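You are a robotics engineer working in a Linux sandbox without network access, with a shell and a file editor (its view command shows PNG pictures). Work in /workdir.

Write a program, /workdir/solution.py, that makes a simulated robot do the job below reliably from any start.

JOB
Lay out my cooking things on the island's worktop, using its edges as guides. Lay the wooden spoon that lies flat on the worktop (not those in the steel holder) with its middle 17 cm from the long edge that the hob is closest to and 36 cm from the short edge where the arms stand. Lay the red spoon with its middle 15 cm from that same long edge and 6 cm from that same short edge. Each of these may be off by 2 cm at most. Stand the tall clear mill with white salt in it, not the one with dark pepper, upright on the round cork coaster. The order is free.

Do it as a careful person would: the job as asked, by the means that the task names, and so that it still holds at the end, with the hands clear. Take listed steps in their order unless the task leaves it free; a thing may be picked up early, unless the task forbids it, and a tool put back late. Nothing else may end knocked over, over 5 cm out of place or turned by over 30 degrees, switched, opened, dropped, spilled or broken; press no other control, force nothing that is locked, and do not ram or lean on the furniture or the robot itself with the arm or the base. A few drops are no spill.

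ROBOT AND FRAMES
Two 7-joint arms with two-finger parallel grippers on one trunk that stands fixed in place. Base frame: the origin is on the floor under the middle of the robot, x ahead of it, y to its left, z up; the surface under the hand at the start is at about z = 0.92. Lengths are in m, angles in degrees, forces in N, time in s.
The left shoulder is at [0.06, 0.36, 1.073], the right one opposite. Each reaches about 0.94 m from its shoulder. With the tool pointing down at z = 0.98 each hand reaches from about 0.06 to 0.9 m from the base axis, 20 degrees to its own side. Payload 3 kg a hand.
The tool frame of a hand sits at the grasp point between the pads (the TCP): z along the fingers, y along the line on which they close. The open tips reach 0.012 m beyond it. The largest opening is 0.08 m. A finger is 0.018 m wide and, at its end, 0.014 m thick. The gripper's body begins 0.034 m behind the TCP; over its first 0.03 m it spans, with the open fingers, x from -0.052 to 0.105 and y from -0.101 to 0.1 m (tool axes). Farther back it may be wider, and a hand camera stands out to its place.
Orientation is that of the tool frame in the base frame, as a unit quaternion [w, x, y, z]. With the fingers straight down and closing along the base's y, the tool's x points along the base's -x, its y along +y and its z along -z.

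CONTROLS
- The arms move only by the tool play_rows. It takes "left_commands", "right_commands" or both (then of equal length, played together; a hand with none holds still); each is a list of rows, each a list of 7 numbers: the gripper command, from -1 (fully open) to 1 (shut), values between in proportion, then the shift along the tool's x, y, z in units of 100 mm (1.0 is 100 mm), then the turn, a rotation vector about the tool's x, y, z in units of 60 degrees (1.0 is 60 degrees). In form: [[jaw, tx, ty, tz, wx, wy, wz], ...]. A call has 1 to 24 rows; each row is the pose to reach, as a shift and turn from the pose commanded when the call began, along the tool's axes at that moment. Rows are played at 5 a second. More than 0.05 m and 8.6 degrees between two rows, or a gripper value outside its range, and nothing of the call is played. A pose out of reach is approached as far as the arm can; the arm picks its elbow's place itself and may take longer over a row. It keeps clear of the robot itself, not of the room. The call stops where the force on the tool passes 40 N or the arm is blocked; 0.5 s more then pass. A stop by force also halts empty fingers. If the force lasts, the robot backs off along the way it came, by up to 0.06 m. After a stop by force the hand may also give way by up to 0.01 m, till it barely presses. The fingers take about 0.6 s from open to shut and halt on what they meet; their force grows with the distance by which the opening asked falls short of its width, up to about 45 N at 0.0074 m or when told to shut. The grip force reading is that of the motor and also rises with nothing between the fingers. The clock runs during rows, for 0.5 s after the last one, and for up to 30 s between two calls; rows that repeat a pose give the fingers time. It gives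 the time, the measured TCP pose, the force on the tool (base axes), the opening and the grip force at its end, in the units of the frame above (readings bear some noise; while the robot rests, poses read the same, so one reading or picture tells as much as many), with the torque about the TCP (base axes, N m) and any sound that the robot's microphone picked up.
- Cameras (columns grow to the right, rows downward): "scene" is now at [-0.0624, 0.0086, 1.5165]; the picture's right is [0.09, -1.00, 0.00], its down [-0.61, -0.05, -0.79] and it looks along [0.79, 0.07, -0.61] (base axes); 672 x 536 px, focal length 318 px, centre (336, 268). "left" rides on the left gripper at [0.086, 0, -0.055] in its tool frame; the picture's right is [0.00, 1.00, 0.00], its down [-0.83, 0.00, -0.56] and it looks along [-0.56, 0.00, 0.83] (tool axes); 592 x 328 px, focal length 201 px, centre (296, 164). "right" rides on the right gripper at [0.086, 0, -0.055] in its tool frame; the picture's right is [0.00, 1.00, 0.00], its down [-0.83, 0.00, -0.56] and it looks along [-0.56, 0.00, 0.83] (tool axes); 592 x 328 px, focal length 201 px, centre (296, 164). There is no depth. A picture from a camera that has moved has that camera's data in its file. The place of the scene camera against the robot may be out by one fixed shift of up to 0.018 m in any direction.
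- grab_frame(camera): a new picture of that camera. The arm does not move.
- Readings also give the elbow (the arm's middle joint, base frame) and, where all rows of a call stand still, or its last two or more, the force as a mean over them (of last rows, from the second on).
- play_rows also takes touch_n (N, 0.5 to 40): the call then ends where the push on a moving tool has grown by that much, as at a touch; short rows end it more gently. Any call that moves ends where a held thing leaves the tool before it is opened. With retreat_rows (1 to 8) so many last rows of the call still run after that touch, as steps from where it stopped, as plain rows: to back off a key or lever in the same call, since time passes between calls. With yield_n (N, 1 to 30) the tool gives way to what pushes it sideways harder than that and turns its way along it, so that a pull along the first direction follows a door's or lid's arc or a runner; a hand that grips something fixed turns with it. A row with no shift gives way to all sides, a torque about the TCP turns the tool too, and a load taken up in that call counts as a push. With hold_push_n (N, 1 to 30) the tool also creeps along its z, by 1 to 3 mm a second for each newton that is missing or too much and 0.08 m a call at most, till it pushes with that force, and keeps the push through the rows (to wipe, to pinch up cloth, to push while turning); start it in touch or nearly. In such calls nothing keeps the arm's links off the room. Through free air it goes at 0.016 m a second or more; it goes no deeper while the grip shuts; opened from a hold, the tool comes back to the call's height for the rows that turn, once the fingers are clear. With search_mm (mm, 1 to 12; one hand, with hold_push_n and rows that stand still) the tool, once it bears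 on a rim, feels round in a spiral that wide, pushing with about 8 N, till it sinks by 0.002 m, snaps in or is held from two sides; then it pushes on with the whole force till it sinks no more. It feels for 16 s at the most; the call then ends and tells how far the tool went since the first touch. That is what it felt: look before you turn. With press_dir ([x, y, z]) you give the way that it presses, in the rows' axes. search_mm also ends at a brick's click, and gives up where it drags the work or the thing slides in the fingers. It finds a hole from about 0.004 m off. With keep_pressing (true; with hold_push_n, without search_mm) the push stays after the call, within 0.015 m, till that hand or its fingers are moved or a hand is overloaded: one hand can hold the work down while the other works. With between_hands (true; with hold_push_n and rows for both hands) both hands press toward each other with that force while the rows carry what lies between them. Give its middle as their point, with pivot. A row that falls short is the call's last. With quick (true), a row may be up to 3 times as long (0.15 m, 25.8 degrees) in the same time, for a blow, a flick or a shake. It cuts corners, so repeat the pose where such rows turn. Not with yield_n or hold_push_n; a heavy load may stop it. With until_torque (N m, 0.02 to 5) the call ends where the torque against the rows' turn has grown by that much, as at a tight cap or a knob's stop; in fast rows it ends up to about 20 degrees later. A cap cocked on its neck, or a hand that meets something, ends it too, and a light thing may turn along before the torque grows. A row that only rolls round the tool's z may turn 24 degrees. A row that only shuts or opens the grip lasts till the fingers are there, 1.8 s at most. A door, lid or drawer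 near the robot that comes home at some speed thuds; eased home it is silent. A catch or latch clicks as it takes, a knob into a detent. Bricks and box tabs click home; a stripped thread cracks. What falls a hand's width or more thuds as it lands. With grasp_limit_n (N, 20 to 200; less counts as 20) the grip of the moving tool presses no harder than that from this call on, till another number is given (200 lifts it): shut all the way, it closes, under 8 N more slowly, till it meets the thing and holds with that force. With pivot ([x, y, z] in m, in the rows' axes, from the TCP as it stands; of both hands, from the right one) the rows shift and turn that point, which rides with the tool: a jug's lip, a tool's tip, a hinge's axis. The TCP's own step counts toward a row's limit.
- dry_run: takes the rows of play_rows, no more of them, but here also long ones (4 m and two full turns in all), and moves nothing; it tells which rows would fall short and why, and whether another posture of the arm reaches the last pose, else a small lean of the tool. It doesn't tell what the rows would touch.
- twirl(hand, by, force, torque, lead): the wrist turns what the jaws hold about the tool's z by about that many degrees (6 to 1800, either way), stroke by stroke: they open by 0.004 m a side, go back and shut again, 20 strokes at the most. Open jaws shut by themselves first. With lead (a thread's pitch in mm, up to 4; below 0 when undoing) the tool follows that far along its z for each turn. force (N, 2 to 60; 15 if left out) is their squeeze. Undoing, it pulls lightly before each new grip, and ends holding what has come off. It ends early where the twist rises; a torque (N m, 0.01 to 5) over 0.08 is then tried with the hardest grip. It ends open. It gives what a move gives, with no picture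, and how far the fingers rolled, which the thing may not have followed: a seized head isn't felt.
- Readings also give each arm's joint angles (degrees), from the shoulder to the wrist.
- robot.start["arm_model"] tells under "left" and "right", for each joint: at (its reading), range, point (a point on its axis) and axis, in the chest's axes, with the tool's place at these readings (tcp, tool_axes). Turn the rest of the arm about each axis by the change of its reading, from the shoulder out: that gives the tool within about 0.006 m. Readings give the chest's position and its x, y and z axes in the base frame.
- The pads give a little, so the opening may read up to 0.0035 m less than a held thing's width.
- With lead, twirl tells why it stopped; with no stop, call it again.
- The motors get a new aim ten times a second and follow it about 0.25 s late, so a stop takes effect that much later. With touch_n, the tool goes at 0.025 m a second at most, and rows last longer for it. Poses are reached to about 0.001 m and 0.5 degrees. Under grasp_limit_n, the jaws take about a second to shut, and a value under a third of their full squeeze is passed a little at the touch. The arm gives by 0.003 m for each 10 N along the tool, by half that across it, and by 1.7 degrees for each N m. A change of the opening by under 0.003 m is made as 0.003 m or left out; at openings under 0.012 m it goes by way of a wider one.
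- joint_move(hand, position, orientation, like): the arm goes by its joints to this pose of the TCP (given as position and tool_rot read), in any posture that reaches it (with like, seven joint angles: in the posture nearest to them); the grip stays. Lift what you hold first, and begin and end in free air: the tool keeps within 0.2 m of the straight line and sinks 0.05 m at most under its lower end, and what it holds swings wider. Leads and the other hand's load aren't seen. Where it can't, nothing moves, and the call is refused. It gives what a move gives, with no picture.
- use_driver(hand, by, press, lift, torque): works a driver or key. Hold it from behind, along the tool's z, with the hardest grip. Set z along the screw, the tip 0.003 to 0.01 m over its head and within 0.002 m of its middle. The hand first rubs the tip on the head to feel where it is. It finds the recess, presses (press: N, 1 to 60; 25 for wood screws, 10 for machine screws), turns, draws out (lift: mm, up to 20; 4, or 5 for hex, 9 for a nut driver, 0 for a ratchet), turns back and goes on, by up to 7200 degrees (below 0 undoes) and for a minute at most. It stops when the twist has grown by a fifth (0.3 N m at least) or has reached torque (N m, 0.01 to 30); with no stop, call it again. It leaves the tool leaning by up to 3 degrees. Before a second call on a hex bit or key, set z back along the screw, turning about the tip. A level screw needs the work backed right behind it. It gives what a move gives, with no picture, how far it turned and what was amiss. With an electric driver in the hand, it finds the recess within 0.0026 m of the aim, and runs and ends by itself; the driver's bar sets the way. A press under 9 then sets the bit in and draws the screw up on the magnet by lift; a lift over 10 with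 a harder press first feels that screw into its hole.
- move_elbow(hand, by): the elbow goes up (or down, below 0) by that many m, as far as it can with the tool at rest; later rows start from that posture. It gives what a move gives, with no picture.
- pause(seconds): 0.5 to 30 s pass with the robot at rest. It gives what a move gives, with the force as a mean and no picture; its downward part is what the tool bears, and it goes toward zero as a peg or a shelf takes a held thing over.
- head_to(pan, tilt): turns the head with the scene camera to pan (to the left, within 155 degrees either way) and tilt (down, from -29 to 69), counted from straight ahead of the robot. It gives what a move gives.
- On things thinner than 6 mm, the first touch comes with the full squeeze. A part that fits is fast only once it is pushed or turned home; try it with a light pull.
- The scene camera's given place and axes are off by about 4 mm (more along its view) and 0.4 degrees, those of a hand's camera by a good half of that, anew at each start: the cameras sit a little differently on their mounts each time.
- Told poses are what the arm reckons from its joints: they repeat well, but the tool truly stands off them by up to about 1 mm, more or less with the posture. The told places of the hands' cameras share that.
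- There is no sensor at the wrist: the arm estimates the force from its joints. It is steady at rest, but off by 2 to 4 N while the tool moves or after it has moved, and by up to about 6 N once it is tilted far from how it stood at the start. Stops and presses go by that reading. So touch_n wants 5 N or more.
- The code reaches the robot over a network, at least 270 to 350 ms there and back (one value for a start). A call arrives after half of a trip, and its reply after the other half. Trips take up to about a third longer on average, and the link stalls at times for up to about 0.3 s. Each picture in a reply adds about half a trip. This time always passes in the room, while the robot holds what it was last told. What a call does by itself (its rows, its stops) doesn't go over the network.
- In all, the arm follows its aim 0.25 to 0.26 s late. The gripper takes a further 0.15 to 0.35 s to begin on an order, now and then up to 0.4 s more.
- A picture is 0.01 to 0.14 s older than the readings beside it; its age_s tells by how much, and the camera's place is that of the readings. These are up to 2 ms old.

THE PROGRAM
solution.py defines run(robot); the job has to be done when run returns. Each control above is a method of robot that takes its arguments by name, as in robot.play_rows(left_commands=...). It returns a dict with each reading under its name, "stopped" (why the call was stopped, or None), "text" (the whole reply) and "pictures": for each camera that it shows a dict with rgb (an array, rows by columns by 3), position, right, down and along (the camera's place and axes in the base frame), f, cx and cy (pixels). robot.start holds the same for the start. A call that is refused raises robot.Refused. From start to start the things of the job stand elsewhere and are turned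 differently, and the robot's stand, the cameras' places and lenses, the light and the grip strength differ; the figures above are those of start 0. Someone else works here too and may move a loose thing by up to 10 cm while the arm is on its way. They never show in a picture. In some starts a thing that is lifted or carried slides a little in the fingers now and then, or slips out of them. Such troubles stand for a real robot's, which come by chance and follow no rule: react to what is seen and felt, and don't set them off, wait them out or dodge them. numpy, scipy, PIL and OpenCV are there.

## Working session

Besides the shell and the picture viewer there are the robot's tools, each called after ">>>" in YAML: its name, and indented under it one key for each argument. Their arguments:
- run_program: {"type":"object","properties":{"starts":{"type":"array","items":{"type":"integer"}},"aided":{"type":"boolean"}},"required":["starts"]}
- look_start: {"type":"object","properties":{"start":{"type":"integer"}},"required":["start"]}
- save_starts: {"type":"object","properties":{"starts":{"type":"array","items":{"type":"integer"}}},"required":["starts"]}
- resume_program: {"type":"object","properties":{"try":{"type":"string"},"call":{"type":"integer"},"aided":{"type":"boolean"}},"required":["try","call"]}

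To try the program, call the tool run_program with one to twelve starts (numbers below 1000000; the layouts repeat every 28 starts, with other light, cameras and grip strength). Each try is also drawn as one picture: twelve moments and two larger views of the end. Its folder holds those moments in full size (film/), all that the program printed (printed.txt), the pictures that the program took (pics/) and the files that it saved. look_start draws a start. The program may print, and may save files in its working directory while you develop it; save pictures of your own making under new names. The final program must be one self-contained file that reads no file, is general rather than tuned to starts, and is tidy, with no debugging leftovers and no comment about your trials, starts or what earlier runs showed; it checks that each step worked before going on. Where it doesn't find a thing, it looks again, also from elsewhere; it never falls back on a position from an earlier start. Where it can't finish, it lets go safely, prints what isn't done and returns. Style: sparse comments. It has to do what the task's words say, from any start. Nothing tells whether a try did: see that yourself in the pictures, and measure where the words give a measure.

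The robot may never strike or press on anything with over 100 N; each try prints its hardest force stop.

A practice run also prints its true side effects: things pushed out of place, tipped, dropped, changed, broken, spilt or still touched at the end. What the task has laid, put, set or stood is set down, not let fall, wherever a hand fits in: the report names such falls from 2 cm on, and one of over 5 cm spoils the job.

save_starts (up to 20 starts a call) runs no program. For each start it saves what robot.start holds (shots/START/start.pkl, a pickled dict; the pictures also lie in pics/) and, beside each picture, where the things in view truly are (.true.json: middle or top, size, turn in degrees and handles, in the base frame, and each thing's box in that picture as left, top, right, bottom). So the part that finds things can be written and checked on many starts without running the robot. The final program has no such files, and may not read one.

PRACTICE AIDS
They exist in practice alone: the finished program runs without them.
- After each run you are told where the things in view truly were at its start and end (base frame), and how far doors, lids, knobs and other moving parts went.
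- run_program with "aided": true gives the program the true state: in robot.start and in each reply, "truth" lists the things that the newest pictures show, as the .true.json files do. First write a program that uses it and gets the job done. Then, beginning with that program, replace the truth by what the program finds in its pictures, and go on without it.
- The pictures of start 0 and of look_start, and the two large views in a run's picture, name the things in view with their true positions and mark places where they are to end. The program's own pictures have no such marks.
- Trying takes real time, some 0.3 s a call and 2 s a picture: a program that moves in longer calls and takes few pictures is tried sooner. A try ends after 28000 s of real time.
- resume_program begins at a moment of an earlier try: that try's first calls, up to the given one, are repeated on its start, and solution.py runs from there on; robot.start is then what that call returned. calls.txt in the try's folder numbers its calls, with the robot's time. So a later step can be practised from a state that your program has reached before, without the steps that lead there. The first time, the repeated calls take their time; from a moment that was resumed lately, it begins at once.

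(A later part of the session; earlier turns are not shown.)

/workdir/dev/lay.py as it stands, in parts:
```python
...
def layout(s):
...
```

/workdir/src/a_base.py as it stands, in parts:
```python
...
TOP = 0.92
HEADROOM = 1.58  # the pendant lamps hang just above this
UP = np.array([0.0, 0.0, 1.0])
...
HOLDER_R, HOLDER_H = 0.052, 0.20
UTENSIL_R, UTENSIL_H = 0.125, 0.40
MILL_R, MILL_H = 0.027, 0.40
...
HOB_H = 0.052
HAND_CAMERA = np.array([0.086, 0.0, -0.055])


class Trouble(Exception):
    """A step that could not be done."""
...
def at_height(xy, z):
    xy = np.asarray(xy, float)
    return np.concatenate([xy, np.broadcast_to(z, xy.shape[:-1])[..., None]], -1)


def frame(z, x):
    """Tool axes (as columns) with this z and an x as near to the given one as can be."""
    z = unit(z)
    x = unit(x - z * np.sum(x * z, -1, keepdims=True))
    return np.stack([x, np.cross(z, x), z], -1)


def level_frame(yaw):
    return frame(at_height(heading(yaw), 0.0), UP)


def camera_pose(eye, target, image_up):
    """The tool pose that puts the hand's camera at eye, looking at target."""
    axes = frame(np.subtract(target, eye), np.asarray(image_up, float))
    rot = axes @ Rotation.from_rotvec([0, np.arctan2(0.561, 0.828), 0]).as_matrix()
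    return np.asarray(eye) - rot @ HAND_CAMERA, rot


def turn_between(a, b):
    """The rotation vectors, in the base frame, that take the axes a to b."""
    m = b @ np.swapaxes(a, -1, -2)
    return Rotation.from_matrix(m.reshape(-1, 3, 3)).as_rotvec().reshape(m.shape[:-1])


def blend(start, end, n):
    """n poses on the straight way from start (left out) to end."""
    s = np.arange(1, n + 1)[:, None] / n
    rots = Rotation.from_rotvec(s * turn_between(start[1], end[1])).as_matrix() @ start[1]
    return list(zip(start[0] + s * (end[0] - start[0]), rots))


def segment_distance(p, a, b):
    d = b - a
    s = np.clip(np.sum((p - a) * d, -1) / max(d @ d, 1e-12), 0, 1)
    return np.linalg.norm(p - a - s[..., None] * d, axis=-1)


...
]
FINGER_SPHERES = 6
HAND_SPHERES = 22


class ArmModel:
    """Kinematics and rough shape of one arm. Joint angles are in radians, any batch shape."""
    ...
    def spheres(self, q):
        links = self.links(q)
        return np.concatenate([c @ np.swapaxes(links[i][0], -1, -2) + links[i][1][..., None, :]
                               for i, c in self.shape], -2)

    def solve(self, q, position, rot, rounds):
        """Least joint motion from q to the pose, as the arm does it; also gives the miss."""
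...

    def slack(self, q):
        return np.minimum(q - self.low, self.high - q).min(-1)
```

```bash
cd /workdir; cat > src/b_world.py <<'E'


# ---------------------------------------------------------------- obstacles

def post_distance(p, xy, radius, height):
    side = np.linalg.norm(p[..., :2] - xy, axis=-1) - radius
    above = p[..., 2] - TOP - height
    return np.hypot(np.maximum(side, 0), np.maximum(above, 0)) + np.minimum(np.maximum(side, above), 0)


def box_distance(p, low, high):
    out = np.maximum(low - p, p - high)
    return np.linalg.norm(np.maximum(out, 0), axis=-1) + np.minimum(out.max(-1), 0)


class Utensils:
    """The space that the holder's utensils may fill: a funnel, carved down by pictures."""
    CELL, HALF = 0.008, 32

    def __init__(self, holder):
        self.origin = at_height(holder - self.CELL * self.HALF, TOP + HOLDER_H - 0.12)
        index = np.stack(np.mgrid[:2 * self.HALF + 1, :2 * self.HALF + 1, :52], -1)
        self.cells = self.origin + self.CELL * index
        height = self.cells[..., 2] - TOP
        width = np.interp(height, [HOLDER_H, UTENSIL_H - 0.05], [HOLDER_R, UTENSIL_R])
        self.filled = ((np.linalg.norm(self.cells[..., :2] - holder, axis=-1) < width)
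                       & (height > HOLDER_H - 0.01) & (height < UTENSIL_H))
        self.update()

    def update(self):
        self.field = ndimage.distance_transform_edt(~self.filled) * self.CELL

    def distance(self, p):
        index = (p - self.origin) / self.CELL
        inside = np.clip(index, 0, np.array(self.field.shape) - 1)
        near = ndimage.map_coordinates(self.field, np.moveaxis(inside, -1, 0), order=1)
        return near + self.CELL * np.linalg.norm(index - inside, axis=-1)


class World:
    """What has been seen so far."""

    def __init__(self):
        self.hob = self.holder = self.utensils = self.mill = self.coaster = None
        self.corner = self.inward = None
        self.spoons = {}

    def distance(self, p, with_mill=True):
        """From points to the things that stand on the worktop."""
        d = np.full(p.shape[:-1], 1.0)
        if self.hob is not None:
            d = np.minimum(d, box_distance(p, at_height(self.hob[0], 0.0), at_height(self.hob[1], TOP + HOB_H)))
        if self.holder is not None:
            d = np.minimum(d, post_distance(p, self.holder, HOLDER_R, HOLDER_H))
            d = np.minimum(d, self.utensils.distance(p))
        if with_mill and self.mill is not None:
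            d = np.minimum(d, post_distance(p, self.mill, MILL_R, MILL_H))
        return d

    def clearance(self, model, q, hand_at=None):
        """The arm's least gap to anything. hand_at names what the hand itself may come close to."""
        centres = model.spheres(q)
        d = self.distance(centres, with_mill=False)
        flat = np.minimum(centres[..., 2] - TOP, HEADROOM + 0.03 - centres[..., 2])
        if hand_at == "worktop":
            flat[..., -HAND_SPHERES:] = 1.0
        d = np.minimum(d, np.minimum(flat, 0.98 - np.abs(centres[..., 1])))
        if self.mill is not None:
            arm = slice(-HAND_SPHERES if hand_at == "mill" else None)
            d[..., arm] = np.minimum(d[..., arm], post_distance(centres[..., arm, :], self.mill, MILL_R, MILL_H))
        outer = centres[..., FOREARM_START:, :]
        for y in (1, -1):
            trunk = post_distance(outer, model.shoulder[:2] * [1, y], 0.09, model.shoulder[2] + 0.05 - TOP)
            d[..., FOREARM_START:] = np.minimum(d[..., FOREARM_START:], trunk)
        d = np.minimum(d, np.linalg.norm(centres - HEAD, axis=-1) - 0.13)
        return (d - model.radii).min(-1)
E
python3 - <<'E'
s=open('/workdir/src/a_base.py').read()
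s=s.replace("FINGER_SPHERES = 6\nHAND_SPHERES = 22\n","FOREARM_START, HAND_SPHERES = 16, 22\n")
s=s.replace("HAND_CAMERA = np.array([0.086, 0.0, -0.055])\n","HAND_CAMERA = np.array([0.086, 0.0, -0.055])\nHEAD = np.array([-0.14, 0.0, 1.5])\n")
s=s.replace("UTENSIL_R, UTENSIL_H = 0.125, 0.40","UTENSIL_R, UTENSIL_H = 0.14, 0.41")
open('/workdir/src/a_base.py','w').write(s)
E
cat > src/d_hand.py <<'E'


# ---------------------------------------------------------------- moving

def tightness(gap, roomy=0.06):
    """A cost that is nil for a roomy gap and grows fast as it closes."""
    return 30 * (np.maximum(roomy - gap, 0) / roomy) ** 2 + 1000 * np.maximum(0.012 - gap, 0)


def between(a, b, n):
    return a[..., None, :] + np.linspace(0, 1, n)[:, None] * (b - a)[..., None, :]


class Rig:
    """The robot, its newest readings and its two arms."""

    def __init__(self, robot, world):
        self.robot, self.world, self.now = robot, world, robot.start
        self.rng = np.random.default_rng(0)
        self.left, self.right = Arm(self, "left"), Arm(self, "right")

    def call(self, name, **arguments):
        reply = getattr(self.robot, name)(**arguments)
        if "left_position" in reply:
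            self.now = reply
        return reply

    def picture(self, camera):
        return View(self.call("grab_frame", camera=camera)["pictures"][camera], camera, self)


class Arm:
    def __init__(self, rig, side):
        self.rig, self.side = rig, side
        self.model = ArmModel(rig.now, side)
        self.jaw = -1.0

    @property
    def q(self):
        return np.radians(self.rig.now[self.side + "_joint angles"])

    @property
    def pose(self):
        w, x, y, z = self.rig.now[self.side + "_tool_rot"]
        return np.array(self.rig.now[self.side + "_position"], float), Rotation.from_quat([x, y, z, w]).as_matrix()

    @property
    def width(self):
        return self.rig.now[self.side + "_grip_width"]

    def look(self):
        return self.rig.picture(self.side)

    def rows(self, poses):
        position, rot = self.pose
        return [[self.jaw, *((p - position) @ rot / 0.1).tolist(),
                 *(turn_between(rot, r) @ rot / np.radians(60)).tolist()] for p, r in poses]

    def play(self, poses, **options):
        """Play poses that lie a row apart; gives the reason if the arm was stopped."""
        for i in range(0, len(poses), 20):
            rows = {self.side + "_commands": self.rows(poses[i:i + 20])}
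            stopped = self.rig.call("play_rows", **rows, **options)["stopped"]
            if stopped:
                return stopped
        return None

    def line(self, *poses, step=0.03, turn=6.0, **options):
        """Go in straight lines through the poses, by at most step and turn in a row."""
        rows, last = [], self.pose
        for pose in poses:
            n = max(np.linalg.norm(pose[0] - last[0]) / step,
                    np.degrees(np.linalg.norm(turn_between(last[1], pose[1]))) / turn, 1)
            rows += blend(last, pose, int(np.ceil(n)))
            last = pose
        return self.play(rows, **options)

    def shift(self, by, **options):
        position, rot = self.pose
        return self.line((position + by, rot), **options)

    def grip(self, opening, rows=3, **options):
        self.jaw = float(1 - opening / 0.04)
        rows = {self.side + "_commands": [[self.jaw, 0, 0, 0, 0, 0, 0]] * rows}
        return self.rig.call("play_rows", **rows, **options)["stopped"]

    def postures(self, position, rot, count, rounds=25):
        """Postures for the poses, from many first guesses, and whether each gets there."""
        model, rng = self.model, self.rig.rng
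        usual = np.radians([-20, 30, 30, 80, 30, 60, 0])
        seeds = usual + rng.normal(size=(count, 7)) * np.radians([30, 30, 35, 20, 45, 30, 70])
        seeds[:count // 4] = self.q + rng.normal(size=(count // 4, 7)) * 0.25
        seeds[0] = self.q
        q, miss = model.solve(np.clip(seeds, model.low, model.high), position, rot, rounds)
        return q, (miss < 0.001) & (np.abs(q[:, 0]) < 2.1) & (np.abs(q[:, 2]) < 2.1)

    def route(self, goals, costs):
        """The cheapest free way by the joints to one of the goal postures."""
        model, world, start = self.model, self.rig.world, self.q
        room = np.minimum(world.clearance(model, goals), world.clearance(model, start))

        def rate(paths, room):
            gap = world.clearance(model, paths).min(-1)
            length = np.linalg.norm(np.diff(paths, axis=-2), axis=-1).sum(-1)
            return length + 2 * (tightness(gap) - tightness(room)), gap > np.minimum(0.025, room - 0.004)

        cost, free = rate(between(start, goals, 30), room)
        options = [(c + extra, [goal]) for c, extra, goal, ok in zip(cost, costs, goals, free) if ok]
        best = np.argmin(cost + costs)
        if not free[best] or cost[best] > np.linalg.norm(goals[best] - start) + 2:
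            pick = self.rig.rng.choice(np.argsort(costs + np.linalg.norm(goals - start, axis=-1))[:4], 400)
            ends = goals[pick]
            vias = start + self.rig.rng.uniform(0.1, 0.9, (400, 1)) * (ends - start)
            vias = np.clip(vias + self.rig.rng.normal(0, 0.4, (400, 7)), model.low + 0.1, model.high - 0.1)
            cost, free = rate(np.concatenate([between(start, vias, 18), between(vias, ends, 18)], -2), room[pick])
            options += [(c + costs[i] + 0.5, [via, goals[i]]) for c, i, via, ok in zip(cost, pick, vias, free) if ok]
        if not options:
            raise Trouble(f"no free way for the {self.side} arm")
        return min(options, key=lambda option: option[0])[1]

    def swing(self, goal, depth=0):
        """A joint move, cut into parts where the tool would stray too far for one."""
        start = self.q
        tips = self.model.pose(between(start, goal, 15))[0]
        fits = (segment_distance(tips, tips[0], tips[-1]).max() < 0.12
                and tips[:, 2].min() > min(tips[0, 2], tips[-1, 2]) - 0.03)
        if fits or depth >= 3:
            position, rot = self.model.pose(goal)
            x, y, z, w = Rotation.from_matrix(rot).as_quat().tolist()
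            try:
                reply = self.rig.call("joint_move", hand=self.side, position=position.tolist(),
                                      orientation=[w, x, y, z], like=np.degrees(goal).tolist())
            except self.rig.robot.Refused as refusal:
                if depth >= 3:
                    raise Trouble(f"the {self.side} arm cannot move there: {refusal}")
            else:
                if reply["stopped"]:
                    raise Trouble(f"the {self.side} arm was stopped: {reply['stopped']}")
                return
        self.swing((start + goal) / 2, depth + 1)
        self.swing(goal, depth + 1)

    def go_to_posture(self, goals, costs):
        for q in self.route(goals, costs):
            self.swing(q)

    def go(self, position, rot):
        """Go through free air to a pose, in a posture that has room."""
        q, ok = self.postures(position, rot, 160)
        gap = self.rig.world.clearance(self.model, q)
        ok &= gap > 0.02
        if not ok.any():
            raise Trouble(f"no room for the {self.side} hand at {np.round(position, 2)}")
        q, gap = q[ok], gap[ok]
        costs = tightness(gap) + 6 * np.maximum(0.45 - self.model.slack(q), 0)
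        keep = np.argsort(costs + np.linalg.norm(q - self.q, axis=-1))[:30]
        self.go_to_posture(q[keep], costs[keep])
E
cat > dev/fake.py <<'E'
"""Kinematic stand-in for the robot, to check plans offline."""
import numpy as np, copy
class Fake:
    class Refused(Exception): pass
    def __init__(s,st,g):
        s.start=st; s.g=g; s.m={h:g['ArmModel'](st,h) for h in('left','right')}; s.q={h:s.m[h].q0.copy() for h in s.m}; s.trace=[]; s.n=0; s.jaw={'left':-1,'right':-1}
    def state(s):
        o={'stopped':None,'text':''}; s.n+=1
        for h in s.m:
            p,R=s.m[h].pose(s.q[h]); x,y,z,w=s.g['Rotation'].from_matrix(R).as_quat()
            o[h+'_position']=p.tolist(); o[h+'_tool_rot']=[w,x,y,z]; o[h+'_joint angles']=np.degrees(s.q[h]).tolist(); o[h+'_grip_width']=0.04*(1-s.jaw[h])
        return o
    def joint_move(s,hand,position,orientation,like):
        q=np.radians(like)
        for x in s.g['between'](s.q[hand],q,30): s.trace.append((hand,x))
        s.q[hand]=q; return s.state()
    def play_rows(s,**k):
        for h in s.m:
            rows=k.get(h+'_commands')
            if not rows: continue
            p0,R0=s.m[h].pose(s.q[h]); last=np.zeros(7)
            for r in rows:
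                r=np.array(r); assert np.linalg.norm(r[1:4]-last[1:4])<0.5; last=r
                s.q[h],miss=s.m[h].solve(s.q[h],p0+R0@r[1:4]*0.1,R0@s.g['Rotation'].from_rotvec(r[4:]*np.radians(60)).as_matrix(),6)
                s.trace.append((h,s.q[h])); s.jaw[h]=r[0]
                if miss>0.003: print('   miss',h,miss)
        return s.state()
    def head_to(s,**k): return s.state()
E
cat > dev/survey_job.py <<'E'

import pickle
class View:
    def __init__(s,p,c,rig): s.p=p
def run(robot, fake=None):
    np.set_printoptions(precision=3,suppress=True,linewidth=200)
    world=World(); rig=Rig(robot,world); log=[]
    def snap(cam,tag):
        if fake is not None: return
        o=rig.call('grab_frame',camera=cam)
        log.append(dict(tag=tag,cam=cam,pic=o['pictures'][cam],truth=o.get('truth'),now={k:v for k,v in rig.now.items() if k not in('pictures','truth','text')}))
        return o
    down=frame(-UP,np.array([-1.,0,0]))
    L,R=rig.left,rig.right
    def both(pl,pr):
        n=int(max(np.linalg.norm(pl-L.pose[0]),np.linalg.norm(pr-R.pose[0]))/0.04)+1
        o=rig.call('play_rows',left_commands=L.rows(blend(L.pose,(pl,down),n)),right_commands=R.rows(blend(R.pose,(pr,down),n)))
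        if o['stopped']: print('STOP',o['stopped'])
    both(np.array([0.36,0.42,1.2]),np.array([0.36,R.pose[0][1],1.2]))
    both(np.array([0.32,0.62,1.2]),np.array([0.30,-0.66,1.18]))
    rig.call('head_to',pan=-5,tilt=36)
    o=snap('scene','scene')
    if fake is None:
        T={t['name']:np.array(t.get('centre',t.get('top'))) for t in o['truth']}
        T.update({t['name']:np.array(t.get('centre',t.get('top'))) for t in robot.start['truth'] if t['name'] not in T})
    else: T=fake
    H=T['utensil holder'][:2]
    world.holder=H; world.utensils=Utensils(H); world.mill=T['salt mill'][:2]
    world.hob=(H+[0.03,0.075],H+[1.0,0.55])
    corner=H+[-0.415,0.645]
    for tag,eye,aim in [('r0',H+[-0.33,-0.14],H+[0.05,0]),('r1',H+[-0.17,-0.40],H+[0.10,0]),('r2',H+[0.08,-0.45],H+[0.10,0])]:
        try:
            R.go(*camera_pose(at_height(eye,1.36),at_height(aim,1.07),UP))
        except Trouble as e: print(tag,e); continue
        print(tag,rig.now.get('t'),np.degrees(R.q).round(),R.pose[0])
        snap('right',tag)
    R.go(np.array([0.5,-0.68,1.2]),level_frame(np.radians(45.)))
    snap('right','rpark'); print('park',rig.now.get('t'),np.degrees(R.q).round())
    for tag,pose in [('top',camera_pose(at_height(corner+[0.2,-0.28],1.36),at_height(corner+[0.2,-0.28],TOP),[0,1,0])),
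                     ('top2',camera_pose(at_height(corner+[0.22,-0.28],1.36),at_height(corner+[0.22,-0.28],TOP),[-1,0,0])),
                     ('l1',camera_pose(at_height(H+[-0.02,0.42],1.36),at_height(H+[0.08,0],1.07),UP))]:
        try: L.go(*pose)
        except Trouble as e: print(tag,e); continue
        print(tag,rig.now.get('t'),np.degrees(L.q).round(),L.pose[0])
        snap('left',tag)
    if fake is None: pickle.dump(dict(log=log,start={k:v for k,v in robot.start.items()}),open('log.pkl','wb'))
    return rig
E
cat src/a_base.py src/b_world.py src/d_hand.py dev/survey_job.py > solution.py
cat > dev/t3.py <<'E'
import sys,time; sys.path.insert(0,'dev')
from lay import *; from fake import *
g={}; exec(open('solution.py').read(),g)
for s in map(int,sys.argv[1:]):
    f=Fake(start(s),g); t0=time.time(); rig=g['run'](f,layout(s))
    for h in f.m:
        Q=np.array([q for hh,q in f.trace if hh==h]); c=rig.world.clearance(f.m[h],Q); S=f.m[h].spheres(Q)
        print(s,h,'min clear',c.min().round(3),c.argmin(),'after first',c[15:].min().round(3),'top',(S[15:,:,2]+f.m[h].radii).max().round(3))
    print('calls',f.n,'cpu',time.time()-t0)
E
python3 dev/t3.py 11 22 7
```

```text
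r0 None [  39.  -69.  -50.  152. -139.   -2.  -87.] [ 0.434 -0.367  1.273]
r1 None [ 64. -69. -76. 114.  26.  54.  92.] [ 0.578 -0.596  1.277]
r2 no room for the right hand at [ 0.8  -0.64  1.28]
park None [ 48. -71. -80. 123.  23.  53.  87.]
top None [ 38.   9.   7.  79. -27. 115. -52.] [0.5   0.08  1.266]
top2 None [ 35.  37. -35.  37.  34. 142.  21.] [0.56  0.12  1.266]
l1 None [ 46.  13. -45. 102. 104.  79.  69.] [0.708 0.121 1.274]
11 left min clear 0.053 84 after first 0.053 top 1.557
11 right min clear 0.07 0 after first 0.079 top 1.479
calls 10 cpu 0.5139975547790527
r0 None [  36.  -69.  -57.  150. -127.   -9. -105.] [ 0.434 -0.417  1.273]
r1 None [ 66. -69. -79. 106.  25.  61.  93.] [ 0.578 -0.646  1.277]
r2 no room for the right hand at [ 0.8  -0.69  1.28]
park None [ 48. -71. -80. 123.  23.  53.  87.]
top None [ 53.  17.  -8.  68. -24. 118. -52.] [0.5   0.03  1.266]
top2 no room for the left hand at [0.56 0.07 1.27]
l1 None [ 27.  12. -18.  99. 102.  70.  68.] [0.708 0.071 1.274]
22 left min clear 0.051 51 after first 0.051 top 1.559
22 right min clear -0.018 0 after first 0.076 top 1.48
calls 13 cpu 0.3615093231201172
r0 None [  43.  -63.  -34.  154. -144.    9.  -65.] [ 0.434 -0.267  1.273]
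r1 None [ 64. -70. -70. 128.  29.  40.  91.] [ 0.578 -0.496  1.277]
r2 no room for the right hand at [ 0.8  -0.54  1.28]
park None [ 48. -72. -80. 123.  22.  53.  88.]
top None [ 21.  -4.  14.  96. -28. 107. -59.] [0.5   0.18  1.266]
top2 None [ 16.  22.  -6.  57.  11. 134.  15.] [0.56  0.22  1.266]
l1 None [  5.  10. -11. 102.  95.  84.  68.] [0.708 0.221 1.274]
7 left min clear 0.046 0 after first 0.059 top 1.551
7 right min clear 0.025 0 after first 0.079 top 1.478
calls 10 cpu 0.40555357933044434
```

```bash
cd /workdir; python3 - <<'E'
s=open('dev/survey_job.py').read()
i=s.index("    for tag,eye,aim in"); j=s.index("        try:\n            R.go")
s=s[:i]+"    for tag,eye,aim in [('r1',H+[-0.13,-0.42],H+[0.12,0])]:\n"+s[j:]
i=s.index("    R.go(np.array([0.5,-0.68"); j=s.index("        try: L.go")
s=s[:i]+"""    snap('scene','scene2')
    sp=T['wooden spoon flat'][:2] if fake is None else T['wooden spoon'][:2]
    for tag,pose in [('l1',camera_pose(at_height(H+[-0.02,0.42],1.36),at_height(H+[0.08,0],1.07),UP)),
                     ('top',camera_pose(at_height(corner+[0.12,-0.32],1.38),at_height(corner+[0.12,-0.32],TOP),[1,0,0])),
                     ('close',camera_pose(at_height(sp,1.2),at_height(sp,TOP),[0,1,0]))]:
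"""+s[j:]
s=s.replace("    else: T=fake","        T['wooden spoon flat']=[np.array(t['centre']) for t in o['truth'] if t['name']=='wooden spoon' and t['centre'][2]<0.97][0]\n    else: T=fake")
s=s.replace("world.mill=T['salt mill'][:2]","world.mill=T['salt mill'][:2] if 'salt mill' in T else None")
open('dev/survey_job.py','w').write(s)
s=open('src/d_hand.py').read()
s=s.replace("return q, (miss < 0.001) & (np.abs(q[:, 0]) < 2.1) & (np.abs(q[:, 2]) < 2.1)","return q, (miss < 0.001) & (q[:, 1] > -0.8) & (np.abs(q[:, 0]) < 2.4) & (np.abs(q[:, 2]) < 2.2)")
open('src/d_hand.py','w').write(s)
E
cat src/a_base.py src/b_world.py src/d_hand.py dev/survey_job.py > solution.py; python3 dev/t3.py 11 22 7 17 10
```

```text
r1 None [-27.  15. -22.  97.  92. 109.  69.] [ 0.616 -0.613  1.277]
l1 None [  6.  10.  -0. 101.  98.  72.  67.] [0.708 0.121 1.274]
top None [  38.  -38.    9.  132.  -21.   63. -128.] [0.38  0.08  1.286]
close None [ 41.   0.  10. 112. -21.  95. -35.] [0.404 0.048 1.106]
11 left min clear 0.054 0 after first 0.072 top 1.538
11 right min clear 0.07 0 after first 0.094 top 1.516
calls 8 cpu 0.267122745513916
r1 None [  79.  -43. -105.   90.   53.   82.   79.] [ 0.616 -0.663  1.277]
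l1 None [11. 11.  1. 99. 99. 67. 67.] [0.708 0.071 1.274]
top None [  39.  -31.   13.  126.  -22.   64. -123.] [0.38  0.03  1.286]
close None [ 61.  19.   6.  87. -15. 106. -23.] [ 0.327 -0.113  1.106]
22 left min clear 0.072 104 after first 0.072 top 1.538
22 right min clear -0.018 0 after first 0.059 top 1.491
calls 8 cpu 0.28542304039001465
r1 None [ 66. -44. -82. 114.  56.  62.  75.] [ 0.616 -0.513  1.277]
l1 None [ -4.  10.  -1. 102.  94.  82.  68.] [0.708 0.221 1.274]
top no room for the left hand at [0.38 0.18 1.29]
close no room for the left hand at [ 0.51 -0.01  1.11]
7 left min clear 0.046 0 after first 0.09 top 1.52
7 right min clear 0.025 0 after first 0.132 top 1.478
calls 5 cpu 0.34410786628723145
r1 None [  99.  -45. -114.   79.   55.   75.   81.] [ 0.716 -0.613  1.277]
l1 None [-3. 30. 12. 74. 90. 68. 75.] [0.808 0.121 1.274]
top None [  23.  -26.   14.  123.  -17.   55. -137.] [0.48  0.08  1.286]
close no room for the left hand at [ 0.63 -0.07  1.11]
17 left min clear 0.07 74 after first 0.07 top 1.54
17 right min clear 0.063 0 after first 0.087 top 1.488
calls 6 cpu 0.35032033920288086
r1 None [ 73. -42. -97. 100.  54.  75.  77.] [ 0.616 -0.613  1.277]
l1 None [  5.  10.   1. 101.  97.  72.  67.] [0.708 0.121 1.274]
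top None [  39.  -38.    9.  132.  -21.   63. -128.] [0.38  0.08  1.286]
close None [ 21. -25.  27. 136. -13.  91. -44.] [0.324 0.149 1.106]
10 left min clear 0.042 0 after first 0.072 top 1.538
10 right min clear -0.003 0 after first 0.108 top 1.477
calls 8 cpu 0.246751070022583
```

```bash
cd /workdir; python3 - <<'E'
s=open('src/d_hand.py').read()
i=s.index("    def go(self, position, rot):")
s=s[:i]+'''    def go(self, *poses):
        """Go through free air to one of the poses, the earlier the better, in a posture that has room."""
        pick = np.arange(120 * len(poses)) % len(poses)
        q, ok = self.postures(*(np.array(part)[pick] for part in zip(*poses)), len(pick))
        gap = self.rig.world.clearance(self.model, q)
        ok &= gap > 0.02
        if not ok.any():
            raise Trouble(f"no room for the {self.side} hand at {np.round(poses[0][0], 2)}")
        q = q[ok]
        costs = tightness(gap[ok]) + self.model.strain(q) + 0.7 * pick[ok]
        keep = np.argsort(costs + np.linalg.norm(q - self.q, axis=-1))[:30]
        self.go_to_posture(q[keep], costs[keep])
'''
s=s.replace("return q, (miss < 0.001) & (q[:, 1] > -0.8) & (np.abs(q[:, 0]) < 2.4) & (np.abs(q[:, 2]) < 2.2)","return q, miss < 0.001")
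open('src/d_hand.py','w').write(s)
s=open('src/a_base.py').read()
i=s.index("    def slack(self, q):")
s=s[:i]+'''    def strain(self, q):
        """A cost for joints near their stops and for an upper arm that leans back or is wound up."""
        slack = np.minimum(q - self.low, self.high - q)
        slack[..., 3] += 0.2
        return (6 * np.maximum(0.45 - slack, 0).sum(-1) + 3 * np.maximum(-0.3 - q[..., 1], 0)
                + 2 * np.maximum(np.abs(q[..., [0, 2]]) - 1.5, 0).sum(-1))
'''
open('src/a_base.py','w').write(s)
s=open('dev/survey_job.py').read()
i=s.index("    for tag,pose in [('l1'"); j=s.index("        try: L.go")
s=s[:i]+"""    for tag,pose in [('l1',[camera_pose(at_height(H+[-0.02,0.42],1.36),at_height(H+[0.08,0],1.07),UP)]),
                     ('top',[camera_pose(at_height(corner+[0.12+d,-0.32],1.38),at_height(corner+[0.14,-0.32],TOP),[1,0,0]) for d in (0,0.04,0.08)]),
                     ('close',[camera_pose(at_height(sp+[0,d],1.2),at_height(sp,TOP),[0,1,0]) for d in (0,0.08,0.16)])]:
"""+s[j:]
open('dev/survey_job.py','w').write(s)
E
cat src/a_base.py src/b_world.py src/d_hand.py dev/survey_job.py > solution.py; python3 dev/t3.py 11 22 7 17 10; python3 dev/t3.py $(seq 0 27) | grep -E "no |miss"
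```

```text
Traceback (most recent call last):
  File "/workdir/dev/t3.py", line 5, in <module>
    f=Fake(start(s),g); t0=time.time(); rig=g['run'](f,layout(s))
                                            ~~~~~~~~^^^^^^^^^^^^^
  File "<string>", line 448, in run
  File "<string>", line 406, in go
  File "<string>", line 406, in <genexpr>
ValueError: setting an array element with a sequence. The requested array has an inhomogeneous shape after 1 dimensions. The detected shape was (2,) + inhomogeneous part.
Traceback (most recent call last):
  File "/workdir/dev/t3.py", line 5, in <module>
    f=Fake(start(s),g); t0=time.time(); rig=g['run'](f,layout(s))
                                            ~~~~~~~~^^^^^^^^^^^^^
  File "<string>", line 448, in run
  File "<string>", line 406, in go
  File "<string>", line 406, in <genexpr>
ValueError: setting an array element with a sequence. The requested array has an inhomogeneous shape after 1 dimensions. The detected shape was (2,) + inhomogeneous part.
```

```bash
cd /workdir; sed -i 's/R.go(\*camera_pose(at_height(eye,1.36),at_height(aim,1.07),UP))/R.go(camera_pose(at_height(eye,1.36),at_height(aim,1.07),UP))/' dev/survey_job.py
cat src/a_base.py src/b_world.py src/d_hand.py dev/survey_job.py > solution.py; python3 dev/t3.py 11 22 7 17; python3 dev/t3.py $(seq 0 27) | grep -E "no |miss"
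```

```text
r1 None [-27.  15. -22.  97.  92. 109.  69.] [ 0.616 -0.613  1.277]
l1 None [  6.  10.  -0. 101.  98.  72.  67.] [0.708 0.121 1.274]
top None [  56.  -38.   -4.  132.  -34.   66. -118.] [0.384 0.08  1.285]
close None [ 55.   0.  -3. 112. -20.  95. -35.] [0.404 0.048 1.106]
11 left min clear 0.054 0 after first 0.079 top 1.531
11 right min clear 0.07 0 after first 0.094 top 1.516
calls 8 cpu 0.4951612949371338
r1 None [-38.  21. -15.  88.  92. 112.  71.] [ 0.616 -0.663  1.277]
l1 None [ 12.  11.  -0.  99. 100.  67.  67.] [0.708 0.071 1.274]
top None [  58.  -30.   -1.  126.  -34.   66. -115.] [0.384 0.03  1.285]
close None [ 66.  19.   0.  87. -14. 106. -24.] [ 0.327 -0.113  1.106]
22 left min clear 0.08 104 after first 0.08 top 1.53
22 right min clear -0.018 0 after first 0.059 top 1.521
calls 8 cpu 0.4495971202850342
r1 None [  4.   3. -43. 112.  92.  99.  66.] [ 0.616 -0.513  1.277]
l1 None [ -3.  10.  -1. 102.  94.  82.  68.] [0.708 0.221 1.274]
top None [  39.  -51.   -1.  142.  -26.   62. -135.] [0.384 0.18  1.285]
close None [ 33.  -7.  -2. 116.  -4.  73. -58.] [0.511 0.112 1.139]
7 left min clear 0.046 0 after first 0.076 top 1.534
7 right min clear 0.025 0 after first 0.108 top 1.502
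calls 8 cpu 0.4928288459777832
r1 None [-34.  29.  -7.  77.  94. 101.  75.] [ 0.716 -0.613  1.277]
l1 None [-3. 30. 12. 74. 89. 68. 75.] [0.808 0.121 1.274]
top None [  31.  -25.    7.  124.  -23.   53. -132.] [0.484 0.08  1.285]
close None [ 40.  33.  -3.  63. -13.  95. -53.] [ 0.627 -0.018  1.121]
17 left min clear 0.057 137 after first 0.057 top 1.535
17 right min clear 0.063 0 after first 0.07 top 1.54
calls 8 cpu 0.33049774169921875
```

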